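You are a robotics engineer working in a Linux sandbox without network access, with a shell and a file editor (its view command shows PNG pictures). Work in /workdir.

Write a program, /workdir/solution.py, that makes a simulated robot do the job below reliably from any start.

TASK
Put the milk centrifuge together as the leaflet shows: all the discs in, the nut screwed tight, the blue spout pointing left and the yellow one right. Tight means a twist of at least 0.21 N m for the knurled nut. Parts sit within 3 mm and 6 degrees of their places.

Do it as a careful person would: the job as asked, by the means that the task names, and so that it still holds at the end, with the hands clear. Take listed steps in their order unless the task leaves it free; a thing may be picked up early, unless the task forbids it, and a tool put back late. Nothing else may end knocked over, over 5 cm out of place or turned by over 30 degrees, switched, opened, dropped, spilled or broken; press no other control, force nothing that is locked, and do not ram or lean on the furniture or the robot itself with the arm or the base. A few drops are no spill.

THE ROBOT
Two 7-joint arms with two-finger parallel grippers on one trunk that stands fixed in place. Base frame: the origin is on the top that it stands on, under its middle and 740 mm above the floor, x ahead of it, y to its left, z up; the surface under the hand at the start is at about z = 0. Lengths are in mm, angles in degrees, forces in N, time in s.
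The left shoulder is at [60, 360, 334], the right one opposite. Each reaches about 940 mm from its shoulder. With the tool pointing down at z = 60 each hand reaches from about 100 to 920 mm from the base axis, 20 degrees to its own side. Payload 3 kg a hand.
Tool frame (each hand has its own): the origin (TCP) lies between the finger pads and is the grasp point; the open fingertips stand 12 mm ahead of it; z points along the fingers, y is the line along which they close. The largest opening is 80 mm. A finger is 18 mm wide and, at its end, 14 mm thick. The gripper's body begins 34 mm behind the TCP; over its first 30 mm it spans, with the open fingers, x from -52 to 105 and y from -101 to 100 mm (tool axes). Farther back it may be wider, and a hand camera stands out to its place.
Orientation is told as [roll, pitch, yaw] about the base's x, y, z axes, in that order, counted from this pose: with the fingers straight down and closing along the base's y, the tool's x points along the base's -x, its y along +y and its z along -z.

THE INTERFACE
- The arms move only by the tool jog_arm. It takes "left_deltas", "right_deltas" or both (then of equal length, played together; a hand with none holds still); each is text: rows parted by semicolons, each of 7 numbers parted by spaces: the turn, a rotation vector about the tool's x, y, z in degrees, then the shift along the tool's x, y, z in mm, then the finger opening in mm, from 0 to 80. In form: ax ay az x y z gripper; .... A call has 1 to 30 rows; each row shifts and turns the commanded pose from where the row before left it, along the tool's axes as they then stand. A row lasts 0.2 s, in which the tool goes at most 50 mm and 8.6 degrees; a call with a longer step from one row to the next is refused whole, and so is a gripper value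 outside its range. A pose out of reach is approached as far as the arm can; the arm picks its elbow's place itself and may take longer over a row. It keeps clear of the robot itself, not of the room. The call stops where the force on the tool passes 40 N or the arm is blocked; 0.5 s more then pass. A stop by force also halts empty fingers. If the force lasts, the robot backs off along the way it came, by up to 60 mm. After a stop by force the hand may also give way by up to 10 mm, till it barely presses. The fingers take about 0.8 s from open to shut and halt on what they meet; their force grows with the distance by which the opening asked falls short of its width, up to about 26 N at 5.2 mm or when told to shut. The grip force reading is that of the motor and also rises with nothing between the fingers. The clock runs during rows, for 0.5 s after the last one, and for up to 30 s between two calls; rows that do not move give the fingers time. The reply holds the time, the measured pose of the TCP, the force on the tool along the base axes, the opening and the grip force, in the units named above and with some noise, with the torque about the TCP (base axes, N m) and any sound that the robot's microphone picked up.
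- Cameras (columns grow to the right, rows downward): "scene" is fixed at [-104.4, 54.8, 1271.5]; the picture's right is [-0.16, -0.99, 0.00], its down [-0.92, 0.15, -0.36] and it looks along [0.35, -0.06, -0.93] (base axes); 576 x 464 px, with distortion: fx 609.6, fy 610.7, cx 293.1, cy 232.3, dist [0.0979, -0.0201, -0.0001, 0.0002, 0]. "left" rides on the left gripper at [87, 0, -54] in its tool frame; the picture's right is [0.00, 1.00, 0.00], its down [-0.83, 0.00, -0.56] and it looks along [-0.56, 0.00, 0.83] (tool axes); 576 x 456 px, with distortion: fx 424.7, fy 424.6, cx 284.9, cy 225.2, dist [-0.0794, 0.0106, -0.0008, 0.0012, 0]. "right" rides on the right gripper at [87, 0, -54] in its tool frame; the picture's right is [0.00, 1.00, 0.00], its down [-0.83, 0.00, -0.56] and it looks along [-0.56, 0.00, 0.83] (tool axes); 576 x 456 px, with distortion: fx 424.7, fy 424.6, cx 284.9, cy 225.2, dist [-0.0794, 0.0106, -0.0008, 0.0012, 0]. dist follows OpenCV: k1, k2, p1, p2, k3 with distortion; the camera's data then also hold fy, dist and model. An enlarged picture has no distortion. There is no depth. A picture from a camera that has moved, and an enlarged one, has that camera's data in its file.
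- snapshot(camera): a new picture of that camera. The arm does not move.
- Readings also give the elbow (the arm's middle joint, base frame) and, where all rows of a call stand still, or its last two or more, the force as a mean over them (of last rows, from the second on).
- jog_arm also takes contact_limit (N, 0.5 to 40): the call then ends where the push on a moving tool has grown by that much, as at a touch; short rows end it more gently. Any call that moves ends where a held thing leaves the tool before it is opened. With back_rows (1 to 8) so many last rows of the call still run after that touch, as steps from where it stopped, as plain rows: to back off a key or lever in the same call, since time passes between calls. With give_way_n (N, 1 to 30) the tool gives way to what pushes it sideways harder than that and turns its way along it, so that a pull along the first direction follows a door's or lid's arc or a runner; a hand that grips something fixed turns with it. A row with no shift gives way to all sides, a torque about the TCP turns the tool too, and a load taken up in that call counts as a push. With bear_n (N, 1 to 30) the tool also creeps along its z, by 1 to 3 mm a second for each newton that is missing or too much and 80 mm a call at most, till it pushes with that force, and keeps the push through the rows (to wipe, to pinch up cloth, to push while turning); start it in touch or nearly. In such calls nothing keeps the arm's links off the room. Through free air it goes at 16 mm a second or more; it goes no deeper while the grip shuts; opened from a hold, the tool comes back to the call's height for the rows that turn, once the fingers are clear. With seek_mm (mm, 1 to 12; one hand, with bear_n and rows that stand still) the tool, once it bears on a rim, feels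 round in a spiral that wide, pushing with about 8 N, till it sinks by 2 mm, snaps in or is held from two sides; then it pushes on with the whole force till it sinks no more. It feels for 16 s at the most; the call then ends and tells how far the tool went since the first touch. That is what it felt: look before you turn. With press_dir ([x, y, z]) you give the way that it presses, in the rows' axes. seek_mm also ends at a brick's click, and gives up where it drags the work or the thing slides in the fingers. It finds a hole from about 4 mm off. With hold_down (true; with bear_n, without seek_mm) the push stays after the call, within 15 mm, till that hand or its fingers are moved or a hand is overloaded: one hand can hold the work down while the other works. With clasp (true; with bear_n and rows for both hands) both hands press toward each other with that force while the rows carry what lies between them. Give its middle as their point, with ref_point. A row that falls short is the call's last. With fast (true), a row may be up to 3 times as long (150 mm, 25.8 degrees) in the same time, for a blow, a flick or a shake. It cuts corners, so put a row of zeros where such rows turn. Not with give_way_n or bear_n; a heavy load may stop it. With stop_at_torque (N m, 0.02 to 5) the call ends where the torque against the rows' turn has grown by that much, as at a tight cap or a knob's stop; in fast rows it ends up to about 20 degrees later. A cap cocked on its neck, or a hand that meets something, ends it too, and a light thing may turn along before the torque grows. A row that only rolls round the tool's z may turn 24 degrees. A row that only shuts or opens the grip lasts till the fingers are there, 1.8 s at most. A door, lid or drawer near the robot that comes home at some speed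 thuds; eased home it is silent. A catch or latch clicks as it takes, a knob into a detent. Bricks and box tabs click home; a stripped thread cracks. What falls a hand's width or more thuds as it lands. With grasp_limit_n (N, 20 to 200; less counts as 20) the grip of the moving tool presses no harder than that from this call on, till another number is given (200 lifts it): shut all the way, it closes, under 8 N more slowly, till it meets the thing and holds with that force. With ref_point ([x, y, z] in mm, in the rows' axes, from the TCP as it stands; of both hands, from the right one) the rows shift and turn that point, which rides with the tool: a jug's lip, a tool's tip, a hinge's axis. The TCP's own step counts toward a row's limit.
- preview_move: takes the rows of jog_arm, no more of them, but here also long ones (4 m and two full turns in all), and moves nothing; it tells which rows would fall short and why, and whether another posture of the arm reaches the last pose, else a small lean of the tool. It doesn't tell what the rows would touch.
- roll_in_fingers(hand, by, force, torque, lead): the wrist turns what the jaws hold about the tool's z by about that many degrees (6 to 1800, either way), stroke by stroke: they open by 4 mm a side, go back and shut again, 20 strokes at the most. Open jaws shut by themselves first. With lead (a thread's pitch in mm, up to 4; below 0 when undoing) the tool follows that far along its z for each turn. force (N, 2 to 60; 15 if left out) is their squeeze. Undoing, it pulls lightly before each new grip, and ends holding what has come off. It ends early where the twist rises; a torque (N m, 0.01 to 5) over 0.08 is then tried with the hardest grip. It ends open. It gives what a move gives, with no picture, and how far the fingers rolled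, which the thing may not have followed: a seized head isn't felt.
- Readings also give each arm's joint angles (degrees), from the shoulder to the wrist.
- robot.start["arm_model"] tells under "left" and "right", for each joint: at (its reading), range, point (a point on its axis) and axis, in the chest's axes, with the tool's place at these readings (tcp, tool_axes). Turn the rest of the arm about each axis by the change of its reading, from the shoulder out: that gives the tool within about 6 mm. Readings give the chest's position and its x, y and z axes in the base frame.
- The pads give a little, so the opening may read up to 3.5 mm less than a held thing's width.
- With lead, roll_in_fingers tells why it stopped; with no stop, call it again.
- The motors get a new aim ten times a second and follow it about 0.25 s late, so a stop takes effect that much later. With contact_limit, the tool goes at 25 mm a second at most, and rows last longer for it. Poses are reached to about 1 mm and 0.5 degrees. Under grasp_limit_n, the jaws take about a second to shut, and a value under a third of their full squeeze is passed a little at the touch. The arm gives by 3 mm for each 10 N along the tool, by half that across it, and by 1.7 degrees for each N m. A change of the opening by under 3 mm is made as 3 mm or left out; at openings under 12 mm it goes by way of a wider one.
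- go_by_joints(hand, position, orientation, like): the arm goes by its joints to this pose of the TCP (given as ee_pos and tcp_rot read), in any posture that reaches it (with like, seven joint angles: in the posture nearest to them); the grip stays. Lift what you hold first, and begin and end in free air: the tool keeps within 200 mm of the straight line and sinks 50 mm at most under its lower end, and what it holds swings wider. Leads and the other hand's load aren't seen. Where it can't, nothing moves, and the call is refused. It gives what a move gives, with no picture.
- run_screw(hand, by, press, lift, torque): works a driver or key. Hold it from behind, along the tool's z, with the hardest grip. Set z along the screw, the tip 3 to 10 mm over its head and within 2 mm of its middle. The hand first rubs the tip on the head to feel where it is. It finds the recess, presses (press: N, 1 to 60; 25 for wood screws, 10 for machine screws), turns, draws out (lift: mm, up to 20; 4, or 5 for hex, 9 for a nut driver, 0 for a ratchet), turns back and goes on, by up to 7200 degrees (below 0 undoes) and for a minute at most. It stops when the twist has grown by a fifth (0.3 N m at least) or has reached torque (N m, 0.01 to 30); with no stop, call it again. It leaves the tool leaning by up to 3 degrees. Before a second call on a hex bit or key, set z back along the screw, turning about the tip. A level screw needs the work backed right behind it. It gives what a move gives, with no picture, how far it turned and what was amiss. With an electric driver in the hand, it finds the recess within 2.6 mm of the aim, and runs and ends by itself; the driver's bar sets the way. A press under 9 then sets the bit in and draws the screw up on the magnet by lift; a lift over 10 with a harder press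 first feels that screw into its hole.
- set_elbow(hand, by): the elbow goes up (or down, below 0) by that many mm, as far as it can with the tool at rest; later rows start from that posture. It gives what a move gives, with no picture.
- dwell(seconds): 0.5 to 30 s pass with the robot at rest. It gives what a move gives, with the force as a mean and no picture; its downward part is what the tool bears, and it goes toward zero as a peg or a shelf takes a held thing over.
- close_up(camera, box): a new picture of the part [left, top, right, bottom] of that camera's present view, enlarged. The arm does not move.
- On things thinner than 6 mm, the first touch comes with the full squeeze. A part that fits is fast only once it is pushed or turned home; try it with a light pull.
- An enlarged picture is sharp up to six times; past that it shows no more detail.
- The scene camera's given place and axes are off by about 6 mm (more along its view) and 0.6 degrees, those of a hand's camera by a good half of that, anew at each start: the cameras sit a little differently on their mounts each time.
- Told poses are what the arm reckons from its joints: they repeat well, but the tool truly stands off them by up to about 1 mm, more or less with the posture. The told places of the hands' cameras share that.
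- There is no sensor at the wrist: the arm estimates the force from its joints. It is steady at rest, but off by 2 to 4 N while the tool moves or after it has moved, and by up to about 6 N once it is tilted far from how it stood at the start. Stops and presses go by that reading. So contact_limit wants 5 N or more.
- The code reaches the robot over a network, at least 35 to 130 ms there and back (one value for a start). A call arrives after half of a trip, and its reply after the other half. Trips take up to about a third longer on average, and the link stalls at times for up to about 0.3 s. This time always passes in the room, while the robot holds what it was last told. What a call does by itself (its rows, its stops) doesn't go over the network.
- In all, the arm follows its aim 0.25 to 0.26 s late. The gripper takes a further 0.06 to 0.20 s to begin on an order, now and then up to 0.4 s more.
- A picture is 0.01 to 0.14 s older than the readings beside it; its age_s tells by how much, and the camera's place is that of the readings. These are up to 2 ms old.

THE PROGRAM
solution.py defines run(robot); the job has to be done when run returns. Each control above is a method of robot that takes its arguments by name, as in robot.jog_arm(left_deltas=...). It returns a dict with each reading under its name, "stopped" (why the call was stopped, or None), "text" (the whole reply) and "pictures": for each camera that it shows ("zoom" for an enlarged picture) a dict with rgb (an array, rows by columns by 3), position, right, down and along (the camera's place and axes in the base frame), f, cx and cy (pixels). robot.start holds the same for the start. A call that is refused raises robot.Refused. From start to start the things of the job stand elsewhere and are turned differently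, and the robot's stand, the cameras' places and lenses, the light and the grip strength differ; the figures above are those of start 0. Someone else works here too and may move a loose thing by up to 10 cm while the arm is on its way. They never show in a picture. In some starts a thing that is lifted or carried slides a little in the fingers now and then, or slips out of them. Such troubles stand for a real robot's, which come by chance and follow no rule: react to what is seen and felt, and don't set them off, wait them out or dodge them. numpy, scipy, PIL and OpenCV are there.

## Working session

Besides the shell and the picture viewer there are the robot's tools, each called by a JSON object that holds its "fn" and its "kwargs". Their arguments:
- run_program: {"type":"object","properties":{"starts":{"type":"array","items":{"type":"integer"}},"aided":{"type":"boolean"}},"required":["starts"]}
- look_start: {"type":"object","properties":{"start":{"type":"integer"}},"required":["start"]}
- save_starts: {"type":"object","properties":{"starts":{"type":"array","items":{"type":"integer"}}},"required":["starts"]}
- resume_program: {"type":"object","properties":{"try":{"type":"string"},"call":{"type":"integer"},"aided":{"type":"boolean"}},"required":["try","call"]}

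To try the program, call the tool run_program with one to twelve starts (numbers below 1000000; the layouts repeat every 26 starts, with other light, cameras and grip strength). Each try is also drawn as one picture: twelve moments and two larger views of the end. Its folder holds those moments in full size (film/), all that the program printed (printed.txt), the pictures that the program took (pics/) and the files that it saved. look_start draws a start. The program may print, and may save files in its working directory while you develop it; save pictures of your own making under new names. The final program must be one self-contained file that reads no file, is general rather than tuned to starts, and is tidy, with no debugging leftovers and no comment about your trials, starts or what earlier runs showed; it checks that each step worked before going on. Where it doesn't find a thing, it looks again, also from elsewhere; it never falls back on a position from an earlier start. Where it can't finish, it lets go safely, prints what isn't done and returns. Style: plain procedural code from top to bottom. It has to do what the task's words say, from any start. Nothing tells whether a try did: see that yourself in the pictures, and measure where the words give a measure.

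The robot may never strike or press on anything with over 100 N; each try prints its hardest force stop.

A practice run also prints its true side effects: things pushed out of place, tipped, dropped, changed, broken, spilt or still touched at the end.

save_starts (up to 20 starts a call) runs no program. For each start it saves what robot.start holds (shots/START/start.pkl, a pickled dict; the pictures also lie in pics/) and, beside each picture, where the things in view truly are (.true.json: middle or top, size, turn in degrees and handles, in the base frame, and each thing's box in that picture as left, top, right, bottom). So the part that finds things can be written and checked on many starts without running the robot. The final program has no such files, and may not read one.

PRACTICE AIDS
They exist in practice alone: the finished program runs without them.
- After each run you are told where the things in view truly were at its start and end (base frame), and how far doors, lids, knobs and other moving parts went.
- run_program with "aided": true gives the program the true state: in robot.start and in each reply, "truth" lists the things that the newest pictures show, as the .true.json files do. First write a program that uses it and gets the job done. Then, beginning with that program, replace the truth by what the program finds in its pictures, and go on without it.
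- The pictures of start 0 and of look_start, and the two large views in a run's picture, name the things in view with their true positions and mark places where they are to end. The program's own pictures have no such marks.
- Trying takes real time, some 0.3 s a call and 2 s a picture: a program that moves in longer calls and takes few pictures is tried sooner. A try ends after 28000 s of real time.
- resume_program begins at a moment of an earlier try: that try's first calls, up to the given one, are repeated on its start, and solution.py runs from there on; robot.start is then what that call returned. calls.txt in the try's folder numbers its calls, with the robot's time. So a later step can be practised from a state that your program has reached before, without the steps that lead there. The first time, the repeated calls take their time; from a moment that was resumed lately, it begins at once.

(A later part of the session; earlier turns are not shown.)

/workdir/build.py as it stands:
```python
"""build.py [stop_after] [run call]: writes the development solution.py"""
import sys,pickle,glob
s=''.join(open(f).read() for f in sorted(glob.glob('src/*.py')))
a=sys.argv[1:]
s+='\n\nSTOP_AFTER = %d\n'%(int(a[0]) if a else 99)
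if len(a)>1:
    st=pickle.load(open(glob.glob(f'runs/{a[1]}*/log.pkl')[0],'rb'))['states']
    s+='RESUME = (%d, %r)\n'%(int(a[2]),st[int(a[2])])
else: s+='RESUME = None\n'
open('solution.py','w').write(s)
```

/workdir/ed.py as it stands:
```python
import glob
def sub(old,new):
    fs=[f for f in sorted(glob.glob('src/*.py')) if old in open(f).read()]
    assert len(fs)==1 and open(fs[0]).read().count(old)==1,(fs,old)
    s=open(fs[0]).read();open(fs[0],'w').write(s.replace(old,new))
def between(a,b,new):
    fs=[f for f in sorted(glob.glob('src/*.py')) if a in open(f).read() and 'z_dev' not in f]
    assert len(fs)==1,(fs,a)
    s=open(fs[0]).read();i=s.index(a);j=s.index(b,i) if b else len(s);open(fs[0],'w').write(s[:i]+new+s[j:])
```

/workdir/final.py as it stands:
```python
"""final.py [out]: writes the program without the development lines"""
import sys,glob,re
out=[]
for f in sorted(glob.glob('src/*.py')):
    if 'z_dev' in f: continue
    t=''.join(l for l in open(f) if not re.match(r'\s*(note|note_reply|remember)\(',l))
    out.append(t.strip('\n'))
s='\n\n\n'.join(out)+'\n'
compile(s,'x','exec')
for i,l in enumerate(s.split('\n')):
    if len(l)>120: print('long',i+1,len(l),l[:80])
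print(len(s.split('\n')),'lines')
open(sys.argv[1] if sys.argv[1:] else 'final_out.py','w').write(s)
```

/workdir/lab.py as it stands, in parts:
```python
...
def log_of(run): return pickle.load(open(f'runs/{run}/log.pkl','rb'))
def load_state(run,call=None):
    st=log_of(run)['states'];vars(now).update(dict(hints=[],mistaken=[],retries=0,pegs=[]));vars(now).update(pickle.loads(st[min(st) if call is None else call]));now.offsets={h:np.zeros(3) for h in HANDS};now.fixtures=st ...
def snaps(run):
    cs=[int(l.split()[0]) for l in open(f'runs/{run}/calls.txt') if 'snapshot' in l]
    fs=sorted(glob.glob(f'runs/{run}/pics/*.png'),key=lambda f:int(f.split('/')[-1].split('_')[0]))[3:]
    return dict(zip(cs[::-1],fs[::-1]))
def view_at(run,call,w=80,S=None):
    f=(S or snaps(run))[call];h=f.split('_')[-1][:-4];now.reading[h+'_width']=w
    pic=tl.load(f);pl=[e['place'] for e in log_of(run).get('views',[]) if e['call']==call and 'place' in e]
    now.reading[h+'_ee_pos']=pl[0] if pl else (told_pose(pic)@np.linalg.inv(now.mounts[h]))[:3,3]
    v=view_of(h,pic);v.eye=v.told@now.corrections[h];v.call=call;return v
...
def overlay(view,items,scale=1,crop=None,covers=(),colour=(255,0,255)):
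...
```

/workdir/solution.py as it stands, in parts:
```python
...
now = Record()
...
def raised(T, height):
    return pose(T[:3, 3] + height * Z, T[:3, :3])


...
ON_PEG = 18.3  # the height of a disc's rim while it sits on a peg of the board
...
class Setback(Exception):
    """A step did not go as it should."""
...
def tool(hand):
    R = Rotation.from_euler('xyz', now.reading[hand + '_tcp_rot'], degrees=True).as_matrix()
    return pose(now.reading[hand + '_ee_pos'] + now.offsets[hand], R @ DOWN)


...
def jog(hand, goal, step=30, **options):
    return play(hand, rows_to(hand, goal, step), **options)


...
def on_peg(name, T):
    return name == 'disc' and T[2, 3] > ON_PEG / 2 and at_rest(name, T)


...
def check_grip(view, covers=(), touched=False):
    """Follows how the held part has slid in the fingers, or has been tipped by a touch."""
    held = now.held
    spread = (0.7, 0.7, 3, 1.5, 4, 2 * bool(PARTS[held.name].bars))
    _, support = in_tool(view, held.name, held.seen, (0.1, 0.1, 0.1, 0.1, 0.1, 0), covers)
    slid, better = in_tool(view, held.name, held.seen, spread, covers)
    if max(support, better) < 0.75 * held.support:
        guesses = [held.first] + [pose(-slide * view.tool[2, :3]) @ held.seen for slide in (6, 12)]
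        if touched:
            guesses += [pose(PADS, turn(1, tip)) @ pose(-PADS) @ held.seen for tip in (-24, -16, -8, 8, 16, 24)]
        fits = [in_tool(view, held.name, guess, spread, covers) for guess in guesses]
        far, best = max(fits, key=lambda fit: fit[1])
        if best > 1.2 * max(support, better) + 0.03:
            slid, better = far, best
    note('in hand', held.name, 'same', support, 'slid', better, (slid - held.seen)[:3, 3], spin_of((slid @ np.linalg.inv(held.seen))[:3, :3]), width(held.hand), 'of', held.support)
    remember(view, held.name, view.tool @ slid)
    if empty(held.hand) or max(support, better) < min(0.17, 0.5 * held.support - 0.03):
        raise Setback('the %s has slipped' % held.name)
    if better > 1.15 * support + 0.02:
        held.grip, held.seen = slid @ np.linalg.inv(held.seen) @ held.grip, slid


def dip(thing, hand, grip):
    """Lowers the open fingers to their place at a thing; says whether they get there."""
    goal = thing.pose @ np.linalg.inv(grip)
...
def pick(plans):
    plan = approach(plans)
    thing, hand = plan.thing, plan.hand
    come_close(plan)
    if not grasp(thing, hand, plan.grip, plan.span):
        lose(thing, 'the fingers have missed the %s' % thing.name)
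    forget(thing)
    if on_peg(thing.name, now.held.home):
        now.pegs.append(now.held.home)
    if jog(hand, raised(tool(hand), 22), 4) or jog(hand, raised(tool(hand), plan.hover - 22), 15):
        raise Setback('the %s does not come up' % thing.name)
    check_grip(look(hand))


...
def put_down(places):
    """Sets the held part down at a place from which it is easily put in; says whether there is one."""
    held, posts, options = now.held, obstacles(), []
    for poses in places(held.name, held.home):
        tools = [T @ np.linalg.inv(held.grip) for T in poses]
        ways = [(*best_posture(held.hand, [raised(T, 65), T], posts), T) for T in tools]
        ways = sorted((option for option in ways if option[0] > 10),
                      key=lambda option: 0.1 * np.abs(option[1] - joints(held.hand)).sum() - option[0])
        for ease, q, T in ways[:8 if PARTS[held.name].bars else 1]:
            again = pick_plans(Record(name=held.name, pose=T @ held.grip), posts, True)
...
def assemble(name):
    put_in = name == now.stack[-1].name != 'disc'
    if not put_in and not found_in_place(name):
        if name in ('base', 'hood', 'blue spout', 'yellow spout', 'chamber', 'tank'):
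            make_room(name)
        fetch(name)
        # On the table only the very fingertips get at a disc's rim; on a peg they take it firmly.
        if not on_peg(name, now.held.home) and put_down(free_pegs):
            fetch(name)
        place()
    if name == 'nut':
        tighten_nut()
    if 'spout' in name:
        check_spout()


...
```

View /workdir/v/s.png

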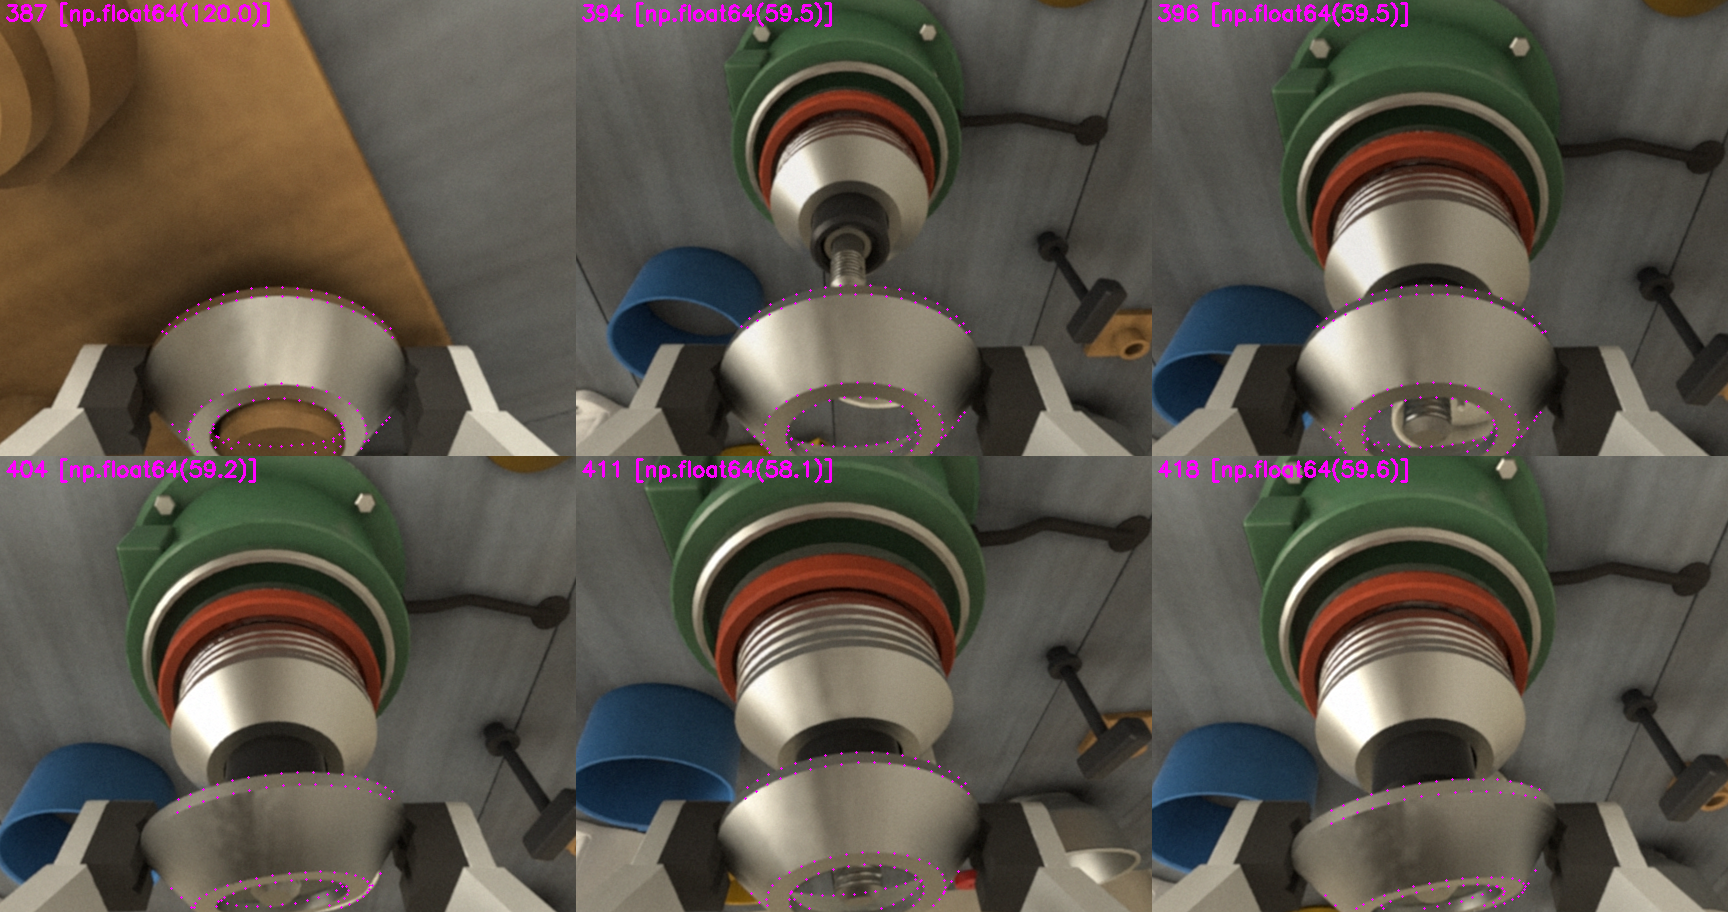

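```bash
cd /workdir && grep -n "" runs/048_start130/notes.txt | cut -c1-170 | awk -F: '/SETBACK the disc does not go in/{print $1}' | head -1 | xargs -I{} sh -c 'sed -n "$(( {} - 45 )),$(( {} + 30 ))p" runs/048_start130/notes.txt | cut -c1-170'; grep -c . runs/048_start130/printed.txt; cat runs/048_start130/printed.txt
```

```text
2
missing []
The centrifuge is put together.
```

```bash
cd /workdir && python3 - <<'E'
from lab import *
run='051_start24';load_state(run);S=snaps(run);L=log_of(run)['log']
cs=sorted({e['call'] for e in L if 'pose' in e and 385<e['call']<470})
print(cs)
ims=[]
for c in [394,396,404,411,418,423,431,438,447,458,466,470]:
    try:
        v=view_at(run,c,56,S)
        im=overlay(v,[])
        im=cv2.resize(np.ascontiguousarray(im[236:456,130:440]),None,fx=1.5,fy=1.5,interpolation=cv2.INTER_CUBIC)
        cv2.putText(im,str(c),(5,20),0,0.7,(255,0,255),2);ims.append(im)
    except Exception as e: print(c,e)
while len(ims)%4: ims.append(0*ims[0])
Image.fromarray(np.vstack([np.hstack(ims[k:k+4]) for k in range(0,len(ims),4)])).save('v/s.png')
E
```

```text
[387, 390, 394, 396, 404, 411, 418, 423, 431, 438, 447, 458]
```

View /workdir/v/s.png

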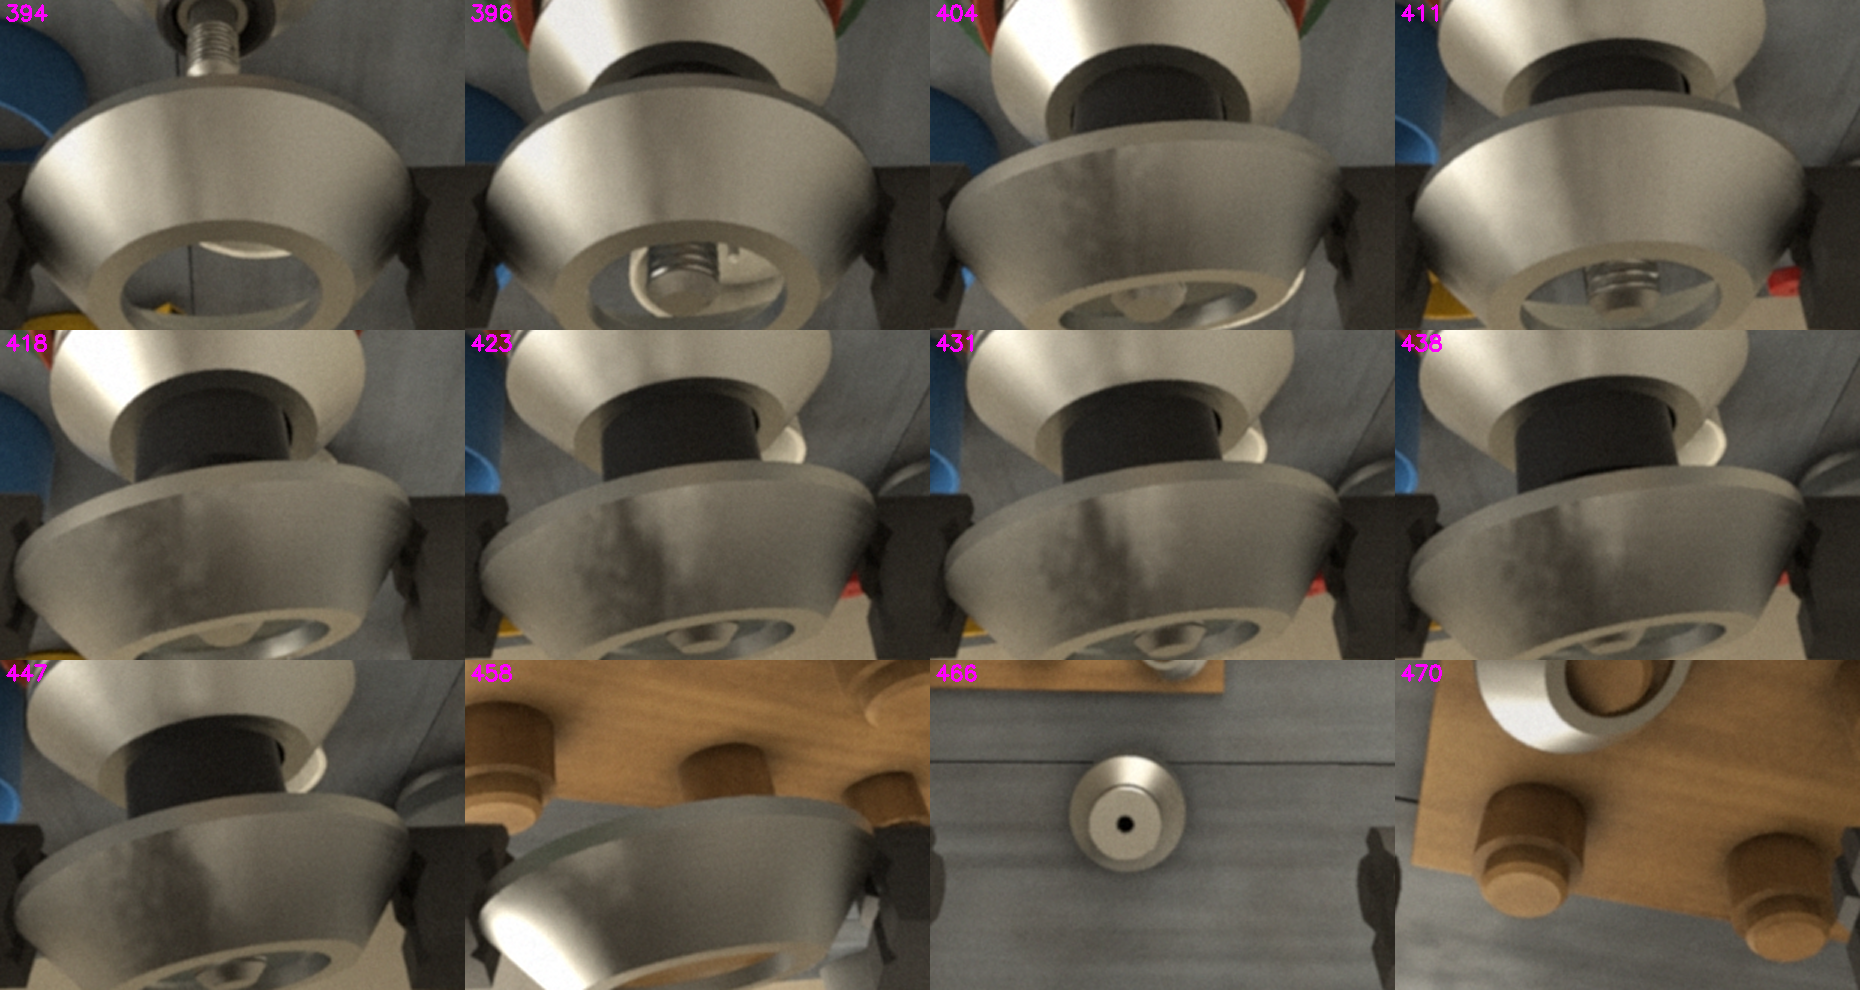

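```bash
cd /workdir && python3 - <<'E'
import glob,re
for f in sorted(glob.glob('runs/0[345]*/notes.txt')):
    L=open(f).read().split('\n')
    for i,l in enumerate(L):
        if 'aside disc' in l and '18.3]' in l:
            low=[m.split()[-1] for m in L[i+1:i+8] if ' lower' in m and ('stopped' in m or True)]
            if low and float(low[0])>3.5:
                nxt=[m[12:110] for m in L[i+1:i+22] if 'measured disc' in m or 'SETBACK' in m][:2]
                g=[m for m in L[:i] if 'gripped' in m][-1].split('gripped')[1][:20]
                print(f.split('/')[1],low[:2],g,nxt)
E
grep -n "def put_down" -r src; grep -n "^ON_PEG\|^FINGER_AHEAD" -r src; sed -n '/^def back_off/,$p' solution.py
```

```text
042_start80 ['6.65']  [-0.5 -0.4 10.5] [0 ['measured disc [364.1 209.1  17.2] [-0.  -0.6 -1.1] tilt 0.42 0.51', 'measured disc [364.1 209.3  17.4] [-0.1  0.5 -0.6] tilt 0.24 0.54']
042_start85 ['6.33']  [-0.2  0.1 13.6] [- [' measured disc [290.8  54.2  17.3] [ 0.  -0.3 -1. ] tilt 0.16 0.48', ' measured disc [290.6  54.4  17.1] [ 0.1 -0.1 -0.8] tilt 0.16 0.52']
046_start96 ['6.78']  [ 9.5  0.4 13.6] [- ['measured disc [298.6 180.   18. ] [-0.7 -0.4 -0.3] tilt 0.26 0.49', 'measured disc [298.5 180.   17.8] [-0.   0.  -0.3] tilt 0.06 0.50']
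046_start96 ['5.43']  [-0.1  0.4 13. ] [  [' measured disc [314.4  17.7  17.2] [ 0.5  0.6 -1.1] tilt 0.27 0.54', ' measured disc [314.6  17.9  17.3] [ 0.5  0.3 -0.6] tilt 0.22 0.56']
046_start96 ['5.11']  [ 0.5  0.4 12.8] [0 [' measured disc [314.3  17.5  17.2] [-1.   0.4 -1.1] tilt 0.32 0.52', ' measured disc [314.5  17.7  17.2] [ 0.2 -0.1 -0.7] tilt 0.22 0.55']
047_start107 ['5.33']  [-0.2  0.2 10.4] [- ['measured disc [280.1 205.2  17.7] [ 0.3  0.1 -0.6] tilt 0.16 0.47', 'measured disc [279.8 205.1  17.3] [-0.5 -0.  -0.8] tilt 0.08 0.46']
047_start109 ['6.90']  [-9.5 -0.3 12.4] [- [' measured disc [324.2 468.1  17.5] [-0.3  0.3 -0.8] tilt 0.15 0.46', ' measured disc [324.5 468.1  17.3] [-0.  -0.1 -0.8] tilt 0.32 0.52']
047_start112 ['6.08']  [-9.3 -0.2 12.7] [  ['measured disc [293.7 259.2  17.6] [ 0.9 -1.2 -0.7] tilt 0.22 0.50', 'measured disc [293.9 259.5  17.2] [ 0.5  0.2 -0.9] tilt 0.06 0.55']
047_start96 ['6.55']  [ 8.5  0.6 13.8] [1 [' measured disc [315.3  15.5  17.2] [ 0.2 -0.7 -1.1] tilt 0.11 0.51', ' measured disc [315.4  15.5  17.1] [-0.2  0.3 -0.8] tilt 0.07 0.54']
048_start117 ['6.47']  [-7.7 -0.1 11.2] [0 ['measured disc [331.8 378.6  17.7] [ 3.2  3.8 -0.6] tilt 1.79 0.20', 'SETBACK the disc is not where it was']
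048_start117 ['5.74']  [ 0.5 -0.1 10.8] [- ['measured disc [328.6 374.9  16.9] [ 0.   0.  -1.4] tilt 0.55 0.56', 'measured disc [328.7 375.2  16.9] [-0.   0.7 -1. ] tilt 0.28 0.50']
048_start118 ['6.91']  [-9.3 -0.3 13. ] [  ['measured disc [360.4 321.5  17.5] [ 1.1 -0.4 -0.8] tilt 0.27 0.51', 'measured disc [360.5 321.9  16.8] [ 0.3  0.6 -1.2] tilt 0.06 0.50']
048_start133 ['7.61']  [ 0.2 -0.3 11.1] [0 ['measured disc [411.3 332.7  17.5] [-0.1  0.3 -0.8] tilt 0.18 0.51', 'measured disc [411.1 332.7  16.6] [-0.2  0.3 -1.4] tilt 0.11 0.51']
051_start24 ['7.97']  [-1.2 -0.4  8.6] [  [' measured disc [383.5 451.8  17.5] [-1.9  3.1 -0.8] tilt 1.03 0.13', ' SETBACK the disc is not where it was']
051_start24 ['10.16', '10.06']  [-0.7  0.  10.4] [- [' measured disc [383.4 285.7  19.2] [-0.3  1.2  0.9] tilt 2.49 0.20', ' SETBACK the disc is not where it was']
051_start24 ['10.04', '9.84']  [ 0.8 -0.3 10.6] [- [' measured disc [388.3 446.3  18.4] [ 2.8 -2.7  0.1] tilt 1.38 0.10', ' SETBACK the disc is not where it was']
051_start24 ['9.83', '9.83']  [ 0.8 -0.6  9.8] [- ['0 measured disc [388.3 447.   18.8] [ 2.9 -1.9  0.5] tilt 0.72 0.11', '0 SETBACK the disc is not where it was']
051_start24 ['9.56', '9.16']  [ 0.3 -0.6 11. ] [  ['1 measured disc [383.  451.7  19.7] [-2.4  2.5  1.4] tilt 0.83 0.13', '1 SETBACK the disc is not where it was']
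051_start24 ['7.00']  [-0.2  0.2 10.1] [  ['4 measured disc [382.4 370.6  18.1] [-1.1  1.1 -0.2] tilt 0.13 0.09', '4 SETBACK the disc is not where it was']
051_start24 ['9.07', '8.57']  [-0.4 -0.7 11.2] [- ['4 measured disc [389.2 446.4  18.6] [ 3.4 -2.1  0.3] tilt 0.98 0.10', '4 SETBACK the disc is not where it was']
051_start24 ['10.31', '9.51']  [-0.  -0.7 10.4] [- ['7 measured disc [387.1 447.1  18.4] [ 2.  -1.9  0.1] tilt 1.40 0.12', '7 SETBACK the disc is not where it was']
src/h_pick.py:420:def put_down(places):
src/c_arm.py:9:FINGER_AHEAD, PALM = 12.0, 32.0  # from the tool's origin to the fingertips, and back to the gripper's body
src/b_parts.py:69:ON_PEG = 18.3  # the height of a disc's rim while it sits on a peg of the board
def back_off():
    """After a setback: draws the hands up, and puts down what is still held."""
    for hand in HANDS:
        rise = 50 if tool(hand)[2, 3] < 300 else 0
        if now.held and now.held.hand == hand and apart(tool(hand) @ now.held.grip, now.machine) < 20:
            rise = max(rise, OVER_SPINDLE - (tool(hand) @ now.held.grip)[2, 3])
        here, there = (post_gaps(*hand_balls(raised(tool(hand), up), width(hand)), obstacles()) for up in (0, rise))
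        if rise and there > min(here, 0) - 3:
            jog(hand, raised(tool(hand), rise), 8)
    if now.held:
        hand = now.held.hand
        if empty(hand):
            now.held, now.hints = None, [tool(hand)[:2, 3]]
        else:
            put_aside()


def persist(step, *arguments):
    """Does a step, anew after each setback; says whether it came off."""
    for now.retries in range(9):
        try:
            if now.retries:
                back_off()
            step(*arguments)
            return True
        except (Setback, now.robot.Refused) as trouble:
            note('SETBACK', trouble)
            print('Setback: %s.' % trouble)
    return False


def let_go():
    """Sets down what is still held: on a free spot if it can, or else on whatever is below."""
    with suppress(Setback, now.robot.Refused):
        back_off()
    if now.held:
        hand = now.held.hand
        with suppress(now.robot.Refused):
            lower(hand, raised(tool(hand), -(tool(hand) @ now.held.grip)[2, 3]), 5)
            release()


def begin(robot):
    now.robot, now.reading, now.dice = robot, dict(robot.start), np.random.default_rng(0)
    now.offsets = {hand: np.zeros(3) for hand in HANDS}
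    now.limits = np.array(robot.start['arm_model']['right']['range'], float)
    now.mounts = {hand: np.linalg.inv(tool(hand)) @ told_pose(robot.start['pictures'][hand]) for hand in HANDS}
    now.corrections = {hand: np.eye(4) for hand in HANDS}
    now.opening = {hand: 80 for hand in HANDS}
    now.table, now.held, now.retries = {}, None, 0
    now.loose, now.stack, now.pegs, now.hints, now.mistaken = [], [], [], [], []


def do_the_job():
    """Goes through the steps in their order; gives what is left undone."""
    last_steps = ['pressing the tap home', 'centring the tank']
    if not persist(survey):
        return ORDER + last_steps
    for index, name in enumerate(ORDER):
        if not persist(assemble, name):
            return ORDER[index:] + last_steps
    if not persist(press_tap):
        return last_steps
    if not persist(centre_tower):
        return last_steps[1:]
    return []


def run(robot):
    begin(robot)
    undone = do_the_job()
    if undone:
        let_go()
    for hand in HANDS:
        with suppress(Setback, robot.Refused):
            rest(hand)
    print('Not done: %s.' % ', '.join(undone) if undone else 'The centrifuge is put together.')


# ---------------------------------------------------------------- development only
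import pickle, time, os, traceback
np.set_printoptions(precision=1, suppress=True, linewidth=200)
LOG, SAID, VIEWS = [], [], []
NOTES = open('notes.txt', 'w')
CALLS = [0]
T0 = time.time()


def note(*items):
    if not items or items[0] is None: return
    words = ['%d|%.0f|%.0f' % (CALLS[0], now.reading['time'], time.time() - T0), *['%.2f' % v if isinstance(v, (float, np.floating)) else v for v in items]]
    print(*words, file=NOTES, flush=True)
    if items[0] in ('WRONG', 'SOUND') and len(SAID) < 8:
        SAID.append(1)
        print(*words)


SEEN_KEYS = set()


def note_reply(control, arguments, reply):
    if reply['stopped'] and ('contact_limit' not in arguments or 'passed' in reply['stopped']): note('STOPPED', control, reply['stopped'][:110])
    for line in reply['text'].split('\n'):
        key = line.split(':')[0]
        if key not in now.robot.start and not key.startswith('stopped') and 'stops so far' not in key and control != 'snapshot' and not key.startswith(('left', 'right')): note('SOUND', line[:150])


def remember(view, name, T):
    LOG.append(dict(call=view.call, camera=view.camera, told=view.told, name=name, pose=T, tool=view.tool, eye=eye_of(view), width=width(view.camera),
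                    held=now.held and now.held.name, stack=[(t.name, t.pose) for t in now.stack]))


class Counted:
    def __init__(self, robot):
        self.robot, self.start, self.Refused = robot, robot.start, robot.Refused

    def __getattr__(self, name):
        def counted(**kw):
            reply = getattr(self.robot, name)(**kw)
            CALLS[0] += 1
            return reply
        return counted


plain_look = look


def look(hand):
    view = plain_look(hand)
    view.call = CALLS[0]
    VIEWS.append(dict(call=view.call, camera=hand, width=width(hand), joints=joints(hand), place=view.tool[:3, 3]))
    return view


STATES = {}


def checkpoint():
    state = {k: v for k, v in vars(now).items() if k not in ('robot', 'options')}
    state['reading'] = {k: v for k, v in now.reading.items() if k != 'pictures'}
    STATES[CALLS[0]] = pickle.dumps(state)


plain_assemble, plain_run, plain_press = assemble, run, press_tap


def press_tap():
    checkpoint()
    note('===== press')
    plain_press()


def assemble(name):
    checkpoint()
    if len(now.stack) == 1: print('missing', missing())
    if len(now.stack) > STOP_AFTER:
        raise SystemExit
    note('=====', name)
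    plain_assemble(name)


def run(robot):
    try:
        if RESUME:
            now.pegs = []
            vars(now).update(pickle.loads(RESUME[1]))
            CALLS[0] = RESUME[0]
            now.fixtures = standing(now.fixtures[:, :4])
            now.robot = Counted(robot)
            for name in ORDER[len(now.stack) - 1:]:
                if not persist(assemble, name): raise SystemExit
            persist(press_tap) and persist(centre_tower)
            for hand in HANDS:
                rest(hand)
        else:
            plain_run(Counted(robot))
    except SystemExit:
        pass
    except Exception:
        print(traceback.format_exc()[-400:])
        note(traceback.format_exc())
    pickle.dump(dict(log=LOG, states=STATES, views=VIEWS), open('log.pkl', 'wb'))


STOP_AFTER = 99
RESUME = None
```

```bash
cd /workdir && python3 - <<'E'
from ed import *
sub("""    if on_peg(thing.name, now.held.home):
        now.pegs.append(now.held.home)
""","""    if on_peg(thing.name, thing.pose):
        now.pegs.append(thing.pose)
""")
sub('''    """Sets the held part down at a place from which it is easily put in; says whether there is one."""''',
    '''    """Sets the held part down at a place from which it is easily put in; says whether it could."""''')
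sub("""        raise Setback('the %s has slipped' % held.name)
    home[:2, 3] = (tool(held.hand) @ held.grip)[:2, 3]
""","""        raise Setback('the %s has slipped' % held.name)
    caught_on_peg = on_peg(held.name, home) and tool(held.hand)[2, 3] > T[2, 3] + 4.5
    if caught_on_peg:
        jog(held.hand, raised(T, 65), 5)
        return False
    home[:2, 3] = (tool(held.hand) @ held.grip)[:2, 3]
""")
sub("        if not on_peg(name, now.held.home) and put_down(free_pegs):","        if now.held.home[2, 3] < ON_PEG - 3 and put_down(free_pegs):")
E
grep -n "def at_rest" -A8 solution.py; grep -n "^def measure" -A32 solution.py; python3 build.py; rm -rf src_052; cp -r src src_052; python3 final.py solution.py; python3 -c "import runpy;runpy.run_path('solution.py');print('ok')"; wc -l solution.py; diff final_049.py solution.py; python3 -m pyflakes solution.py 2>&1 | head
```

```text
724:def at_rest(name, T):
725-    return any(abs(T[2, 3] - rest[2, 3]) < 3 and length(T[2, :3] - rest[2, :3]) < 0.06 for rest in rests(name))
726-
727-
728-def proposals(views, name, poses):
729-    """Places for these poses at which the views show something like that part, best first."""
730-    part, found = PARTS[name], []
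731-    if name == 'tap':
732-        poses = [pose(0 * Z, turn(2, yaw)) @ T for T in poses for yaw in range(0, 360 if tilt_of(T) else 180, 12)]
1281:def measure(view, thing, spread):
1282-    """Measures a loose thing anew from close by."""
1283-    part = PARTS[thing.name]
1284-    swivel, rise, lean = 3 * bool(part.bars or lying(thing.pose)), 1, 1.5 * (thing.name != 'tap')
1285-    if not at_rest(thing.name, thing.pose):
1286-        rise, lean = 1.3 * spread, 1.5 * spread
1287-    T, support = locate([view], thing.name, thing.pose, (spread, spread, rise, lean, lean, swivel),
1288-                        pivot=part.height / 2 * Z)
1289-    note('measured', thing.name, T[:3, 3], (T - thing.pose)[:3, 3], 'tilt', tilt_of(T), support)
1290-    for height in (0, ON_PEG):
1291-        if abs(T[2, 3] - height) < 3 and tilt_of(T) < 3.5:
1292-            level = pose([*T[:2, 3], height], turn(2, yaw_of(T)))
1293-            T, support = locate([view], thing.name, level, (1, 1, 0.2, 0, 0, swivel))
1294-            note('   level', T[:3, 3], support)
1295-    remember(view, thing.name, T)
1296-    if support < 0.22:
1297-        lose(thing, 'the %s is not where it was' % thing.name)
1298-    thing.pose = T
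1299-
1300-
1301-# ---------------------------------------------------------------- planning a grip
1302-
1303-# The hand's pitch and its height over the grip, in the order in which they are tried, and how awkward that is.
1304-# The last two get at things right by the robot's feet, and serve only to move them away.
1305-APPROACHES = [(0, 65, 0), (20, 65, 8), (42, 65, 17), (0, 25, 0), (32, 45, 13), (-8, 45, 3), (-22, 45, 9),
1306-              (62, 25, 70), (-33, 25, 60)]
1307-
1308-
1309-def seat_of(name):
1310-    """Where the next part of that name belongs."""
1311-    height = HANDLING[name].seat + 3.5 * sum(thing.name == name == 'disc' for thing in now.stack)
1312-    yaw = yaw_of(now.machine) + (-90 if name == 'yellow spout' else 90)
1313-    return pose(now.machine[:3, 3] + height * Z, turn(2, yaw))
2159 lines
ok
2158 solution.py
1476,1477c1476,1477
< def grasp(thing, hand, grip, span):
<     """Lowers the open fingers round a thing and shuts them; says whether they hold it."""
---
> def dip(thing, hand, grip):
>     """Lowers the open fingers to their place at a thing; says whether they get there."""
1483c1483,1487
<     return tool(hand)[2, 3] < goal[2, 3] + 4 and shut_on(thing, hand, span)
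---
>     return tool(hand)[2, 3] < goal[2, 3] + 4
> 
> 
> def grasp(thing, hand, grip, span):
>     return dip(thing, hand, grip) and shut_on(thing, hand, span)
1516,1517c1520,1521
< def pick(plans):
<     plan = approach(plans)
---
> def come_close(plan):
>     """Opens the fingers, and measures the thing on the way down to it."""
1522a1527,1532
> 
> 
> def pick(plans):
>     plan = approach(plans)
>     thing, hand = plan.thing, plan.hand
>     come_close(plan)
1526,1527c1536,1537
<     if on_peg(thing.name, now.held.home):
<         now.pegs.append(now.held.home)
---
>     if on_peg(thing.name, thing.pose):
>         now.pegs.append(thing.pose)
1570c1580
<     """Sets the held part down at a place from which it is easily put in; says whether there is one."""
---
>     """Sets the held part down at a place from which it is easily put in; says whether it could."""
1594a1605,1608
>     caught_on_peg = on_peg(held.name, home) and tool(held.hand)[2, 3] > T[2, 3] + 4.5
>     if caught_on_peg:
>         jog(held.hand, raised(T, 65), 5)
>         return False
1665a1680,1724
> def pulls(thing, posts):
>     """The free, straight ways along the table that take a thing to the roomiest places."""
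>     radius = PARTS[thing.name].radius
>     ways = np.vstack([distance * heading(np.arange(0, 360, 15)) for distance in (45, 70, 95)])
>     tracks = thing.pose[:3, 3] + 5 * Z + ways[:, None] * np.linspace(0.2, 1, 5)[:, None]
>     room = room_gap(tracks[:, -1:], radius, np.vstack([posts, ROBOT_POSTS + (0, 0, 25, 0, 0)]))
>     room[room_gap(tracks, radius, posts) < 0] = 0
>     return [ways[k] for k in np.argsort(-room)[:8] if room[k] > 0]
> 
> 
> def hook_plans(thing, posts):
>     """Ways to put one finger of the open hand into a disc's hole and to draw it away, best first."""
>     plans, hover = [], clearance(thing) + 10
>     for pull in pulls(thing, posts):
>         for pitch, yaw, finger in product((0, -10), range(0, 360, 10), (47, -47)):
>             R = pointing(yaw, pitch)
>             hold = pose((PARTS[thing.name].height - 7) * Z - R @ (0, finger, FINGER_AHEAD), R)
>             poses = [pose(shift) @ thing.pose @ hold for shift in (hover * Z, 0 * Z, pull / 2, pull, pull + hover * Z)]
>             for hand in HANDS if min(finger_room(T, 80, posts) for T in poses) > 1 else ():
>                 ease, q = best_posture(hand, poses, posts)
>                 if ease > -np.inf:
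>                     plans.append(Record(thing=thing, hand=hand, grip=np.linalg.inv(hold), opening=80, posture=q,
>                                         ease=ease, hover=hover, pull=pull))
>         if ease_of(plans) > 10:
>             break
>     return sorted(plans, key=lambda plan: -plan.ease)
> 
> 
> def drag(thing):
>     """Draws a disc by its hole from a place where no hand can take it; says whether there is a way."""
>     plans = hook_plans(thing, obstacles([thing])) if 'disc' in thing.name and not lying(thing.pose) else []
>     if not plans:
>         return False
>     plan = approach(plans)
>     come_close(plan)
>     if not dip(thing, plan.hand, plan.grip):
>         lose(thing, 'the finger has missed the hole of the %s' % thing.name)
>     start = tool(plan.hand)
>     jog(plan.hand, pose(plan.pull) @ start, 5, contact_limit=15)
>     jog(plan.hand, pose(-2 * unit(plan.pull)) @ tool(plan.hand))
>     thing.pose = pose([*(tool(plan.hand) - start)[:2, 3], 0]) @ thing.pose
>     jog(plan.hand, raised(tool(plan.hand), plan.hover), 5)
>     return True
> 
> 
1707c1766
<             if helpful and shift(helpful[0]):
---
>             if helpful and shift(helpful[0]) or not plans and drag(thing):
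2015c2074
<         if not on_peg(name, now.held.home) and put_down(free_pegs):
---
>         if now.held.home[2, 3] < ON_PEG - 3 and put_down(free_pegs):
python3.13: No module named pyflakes
```

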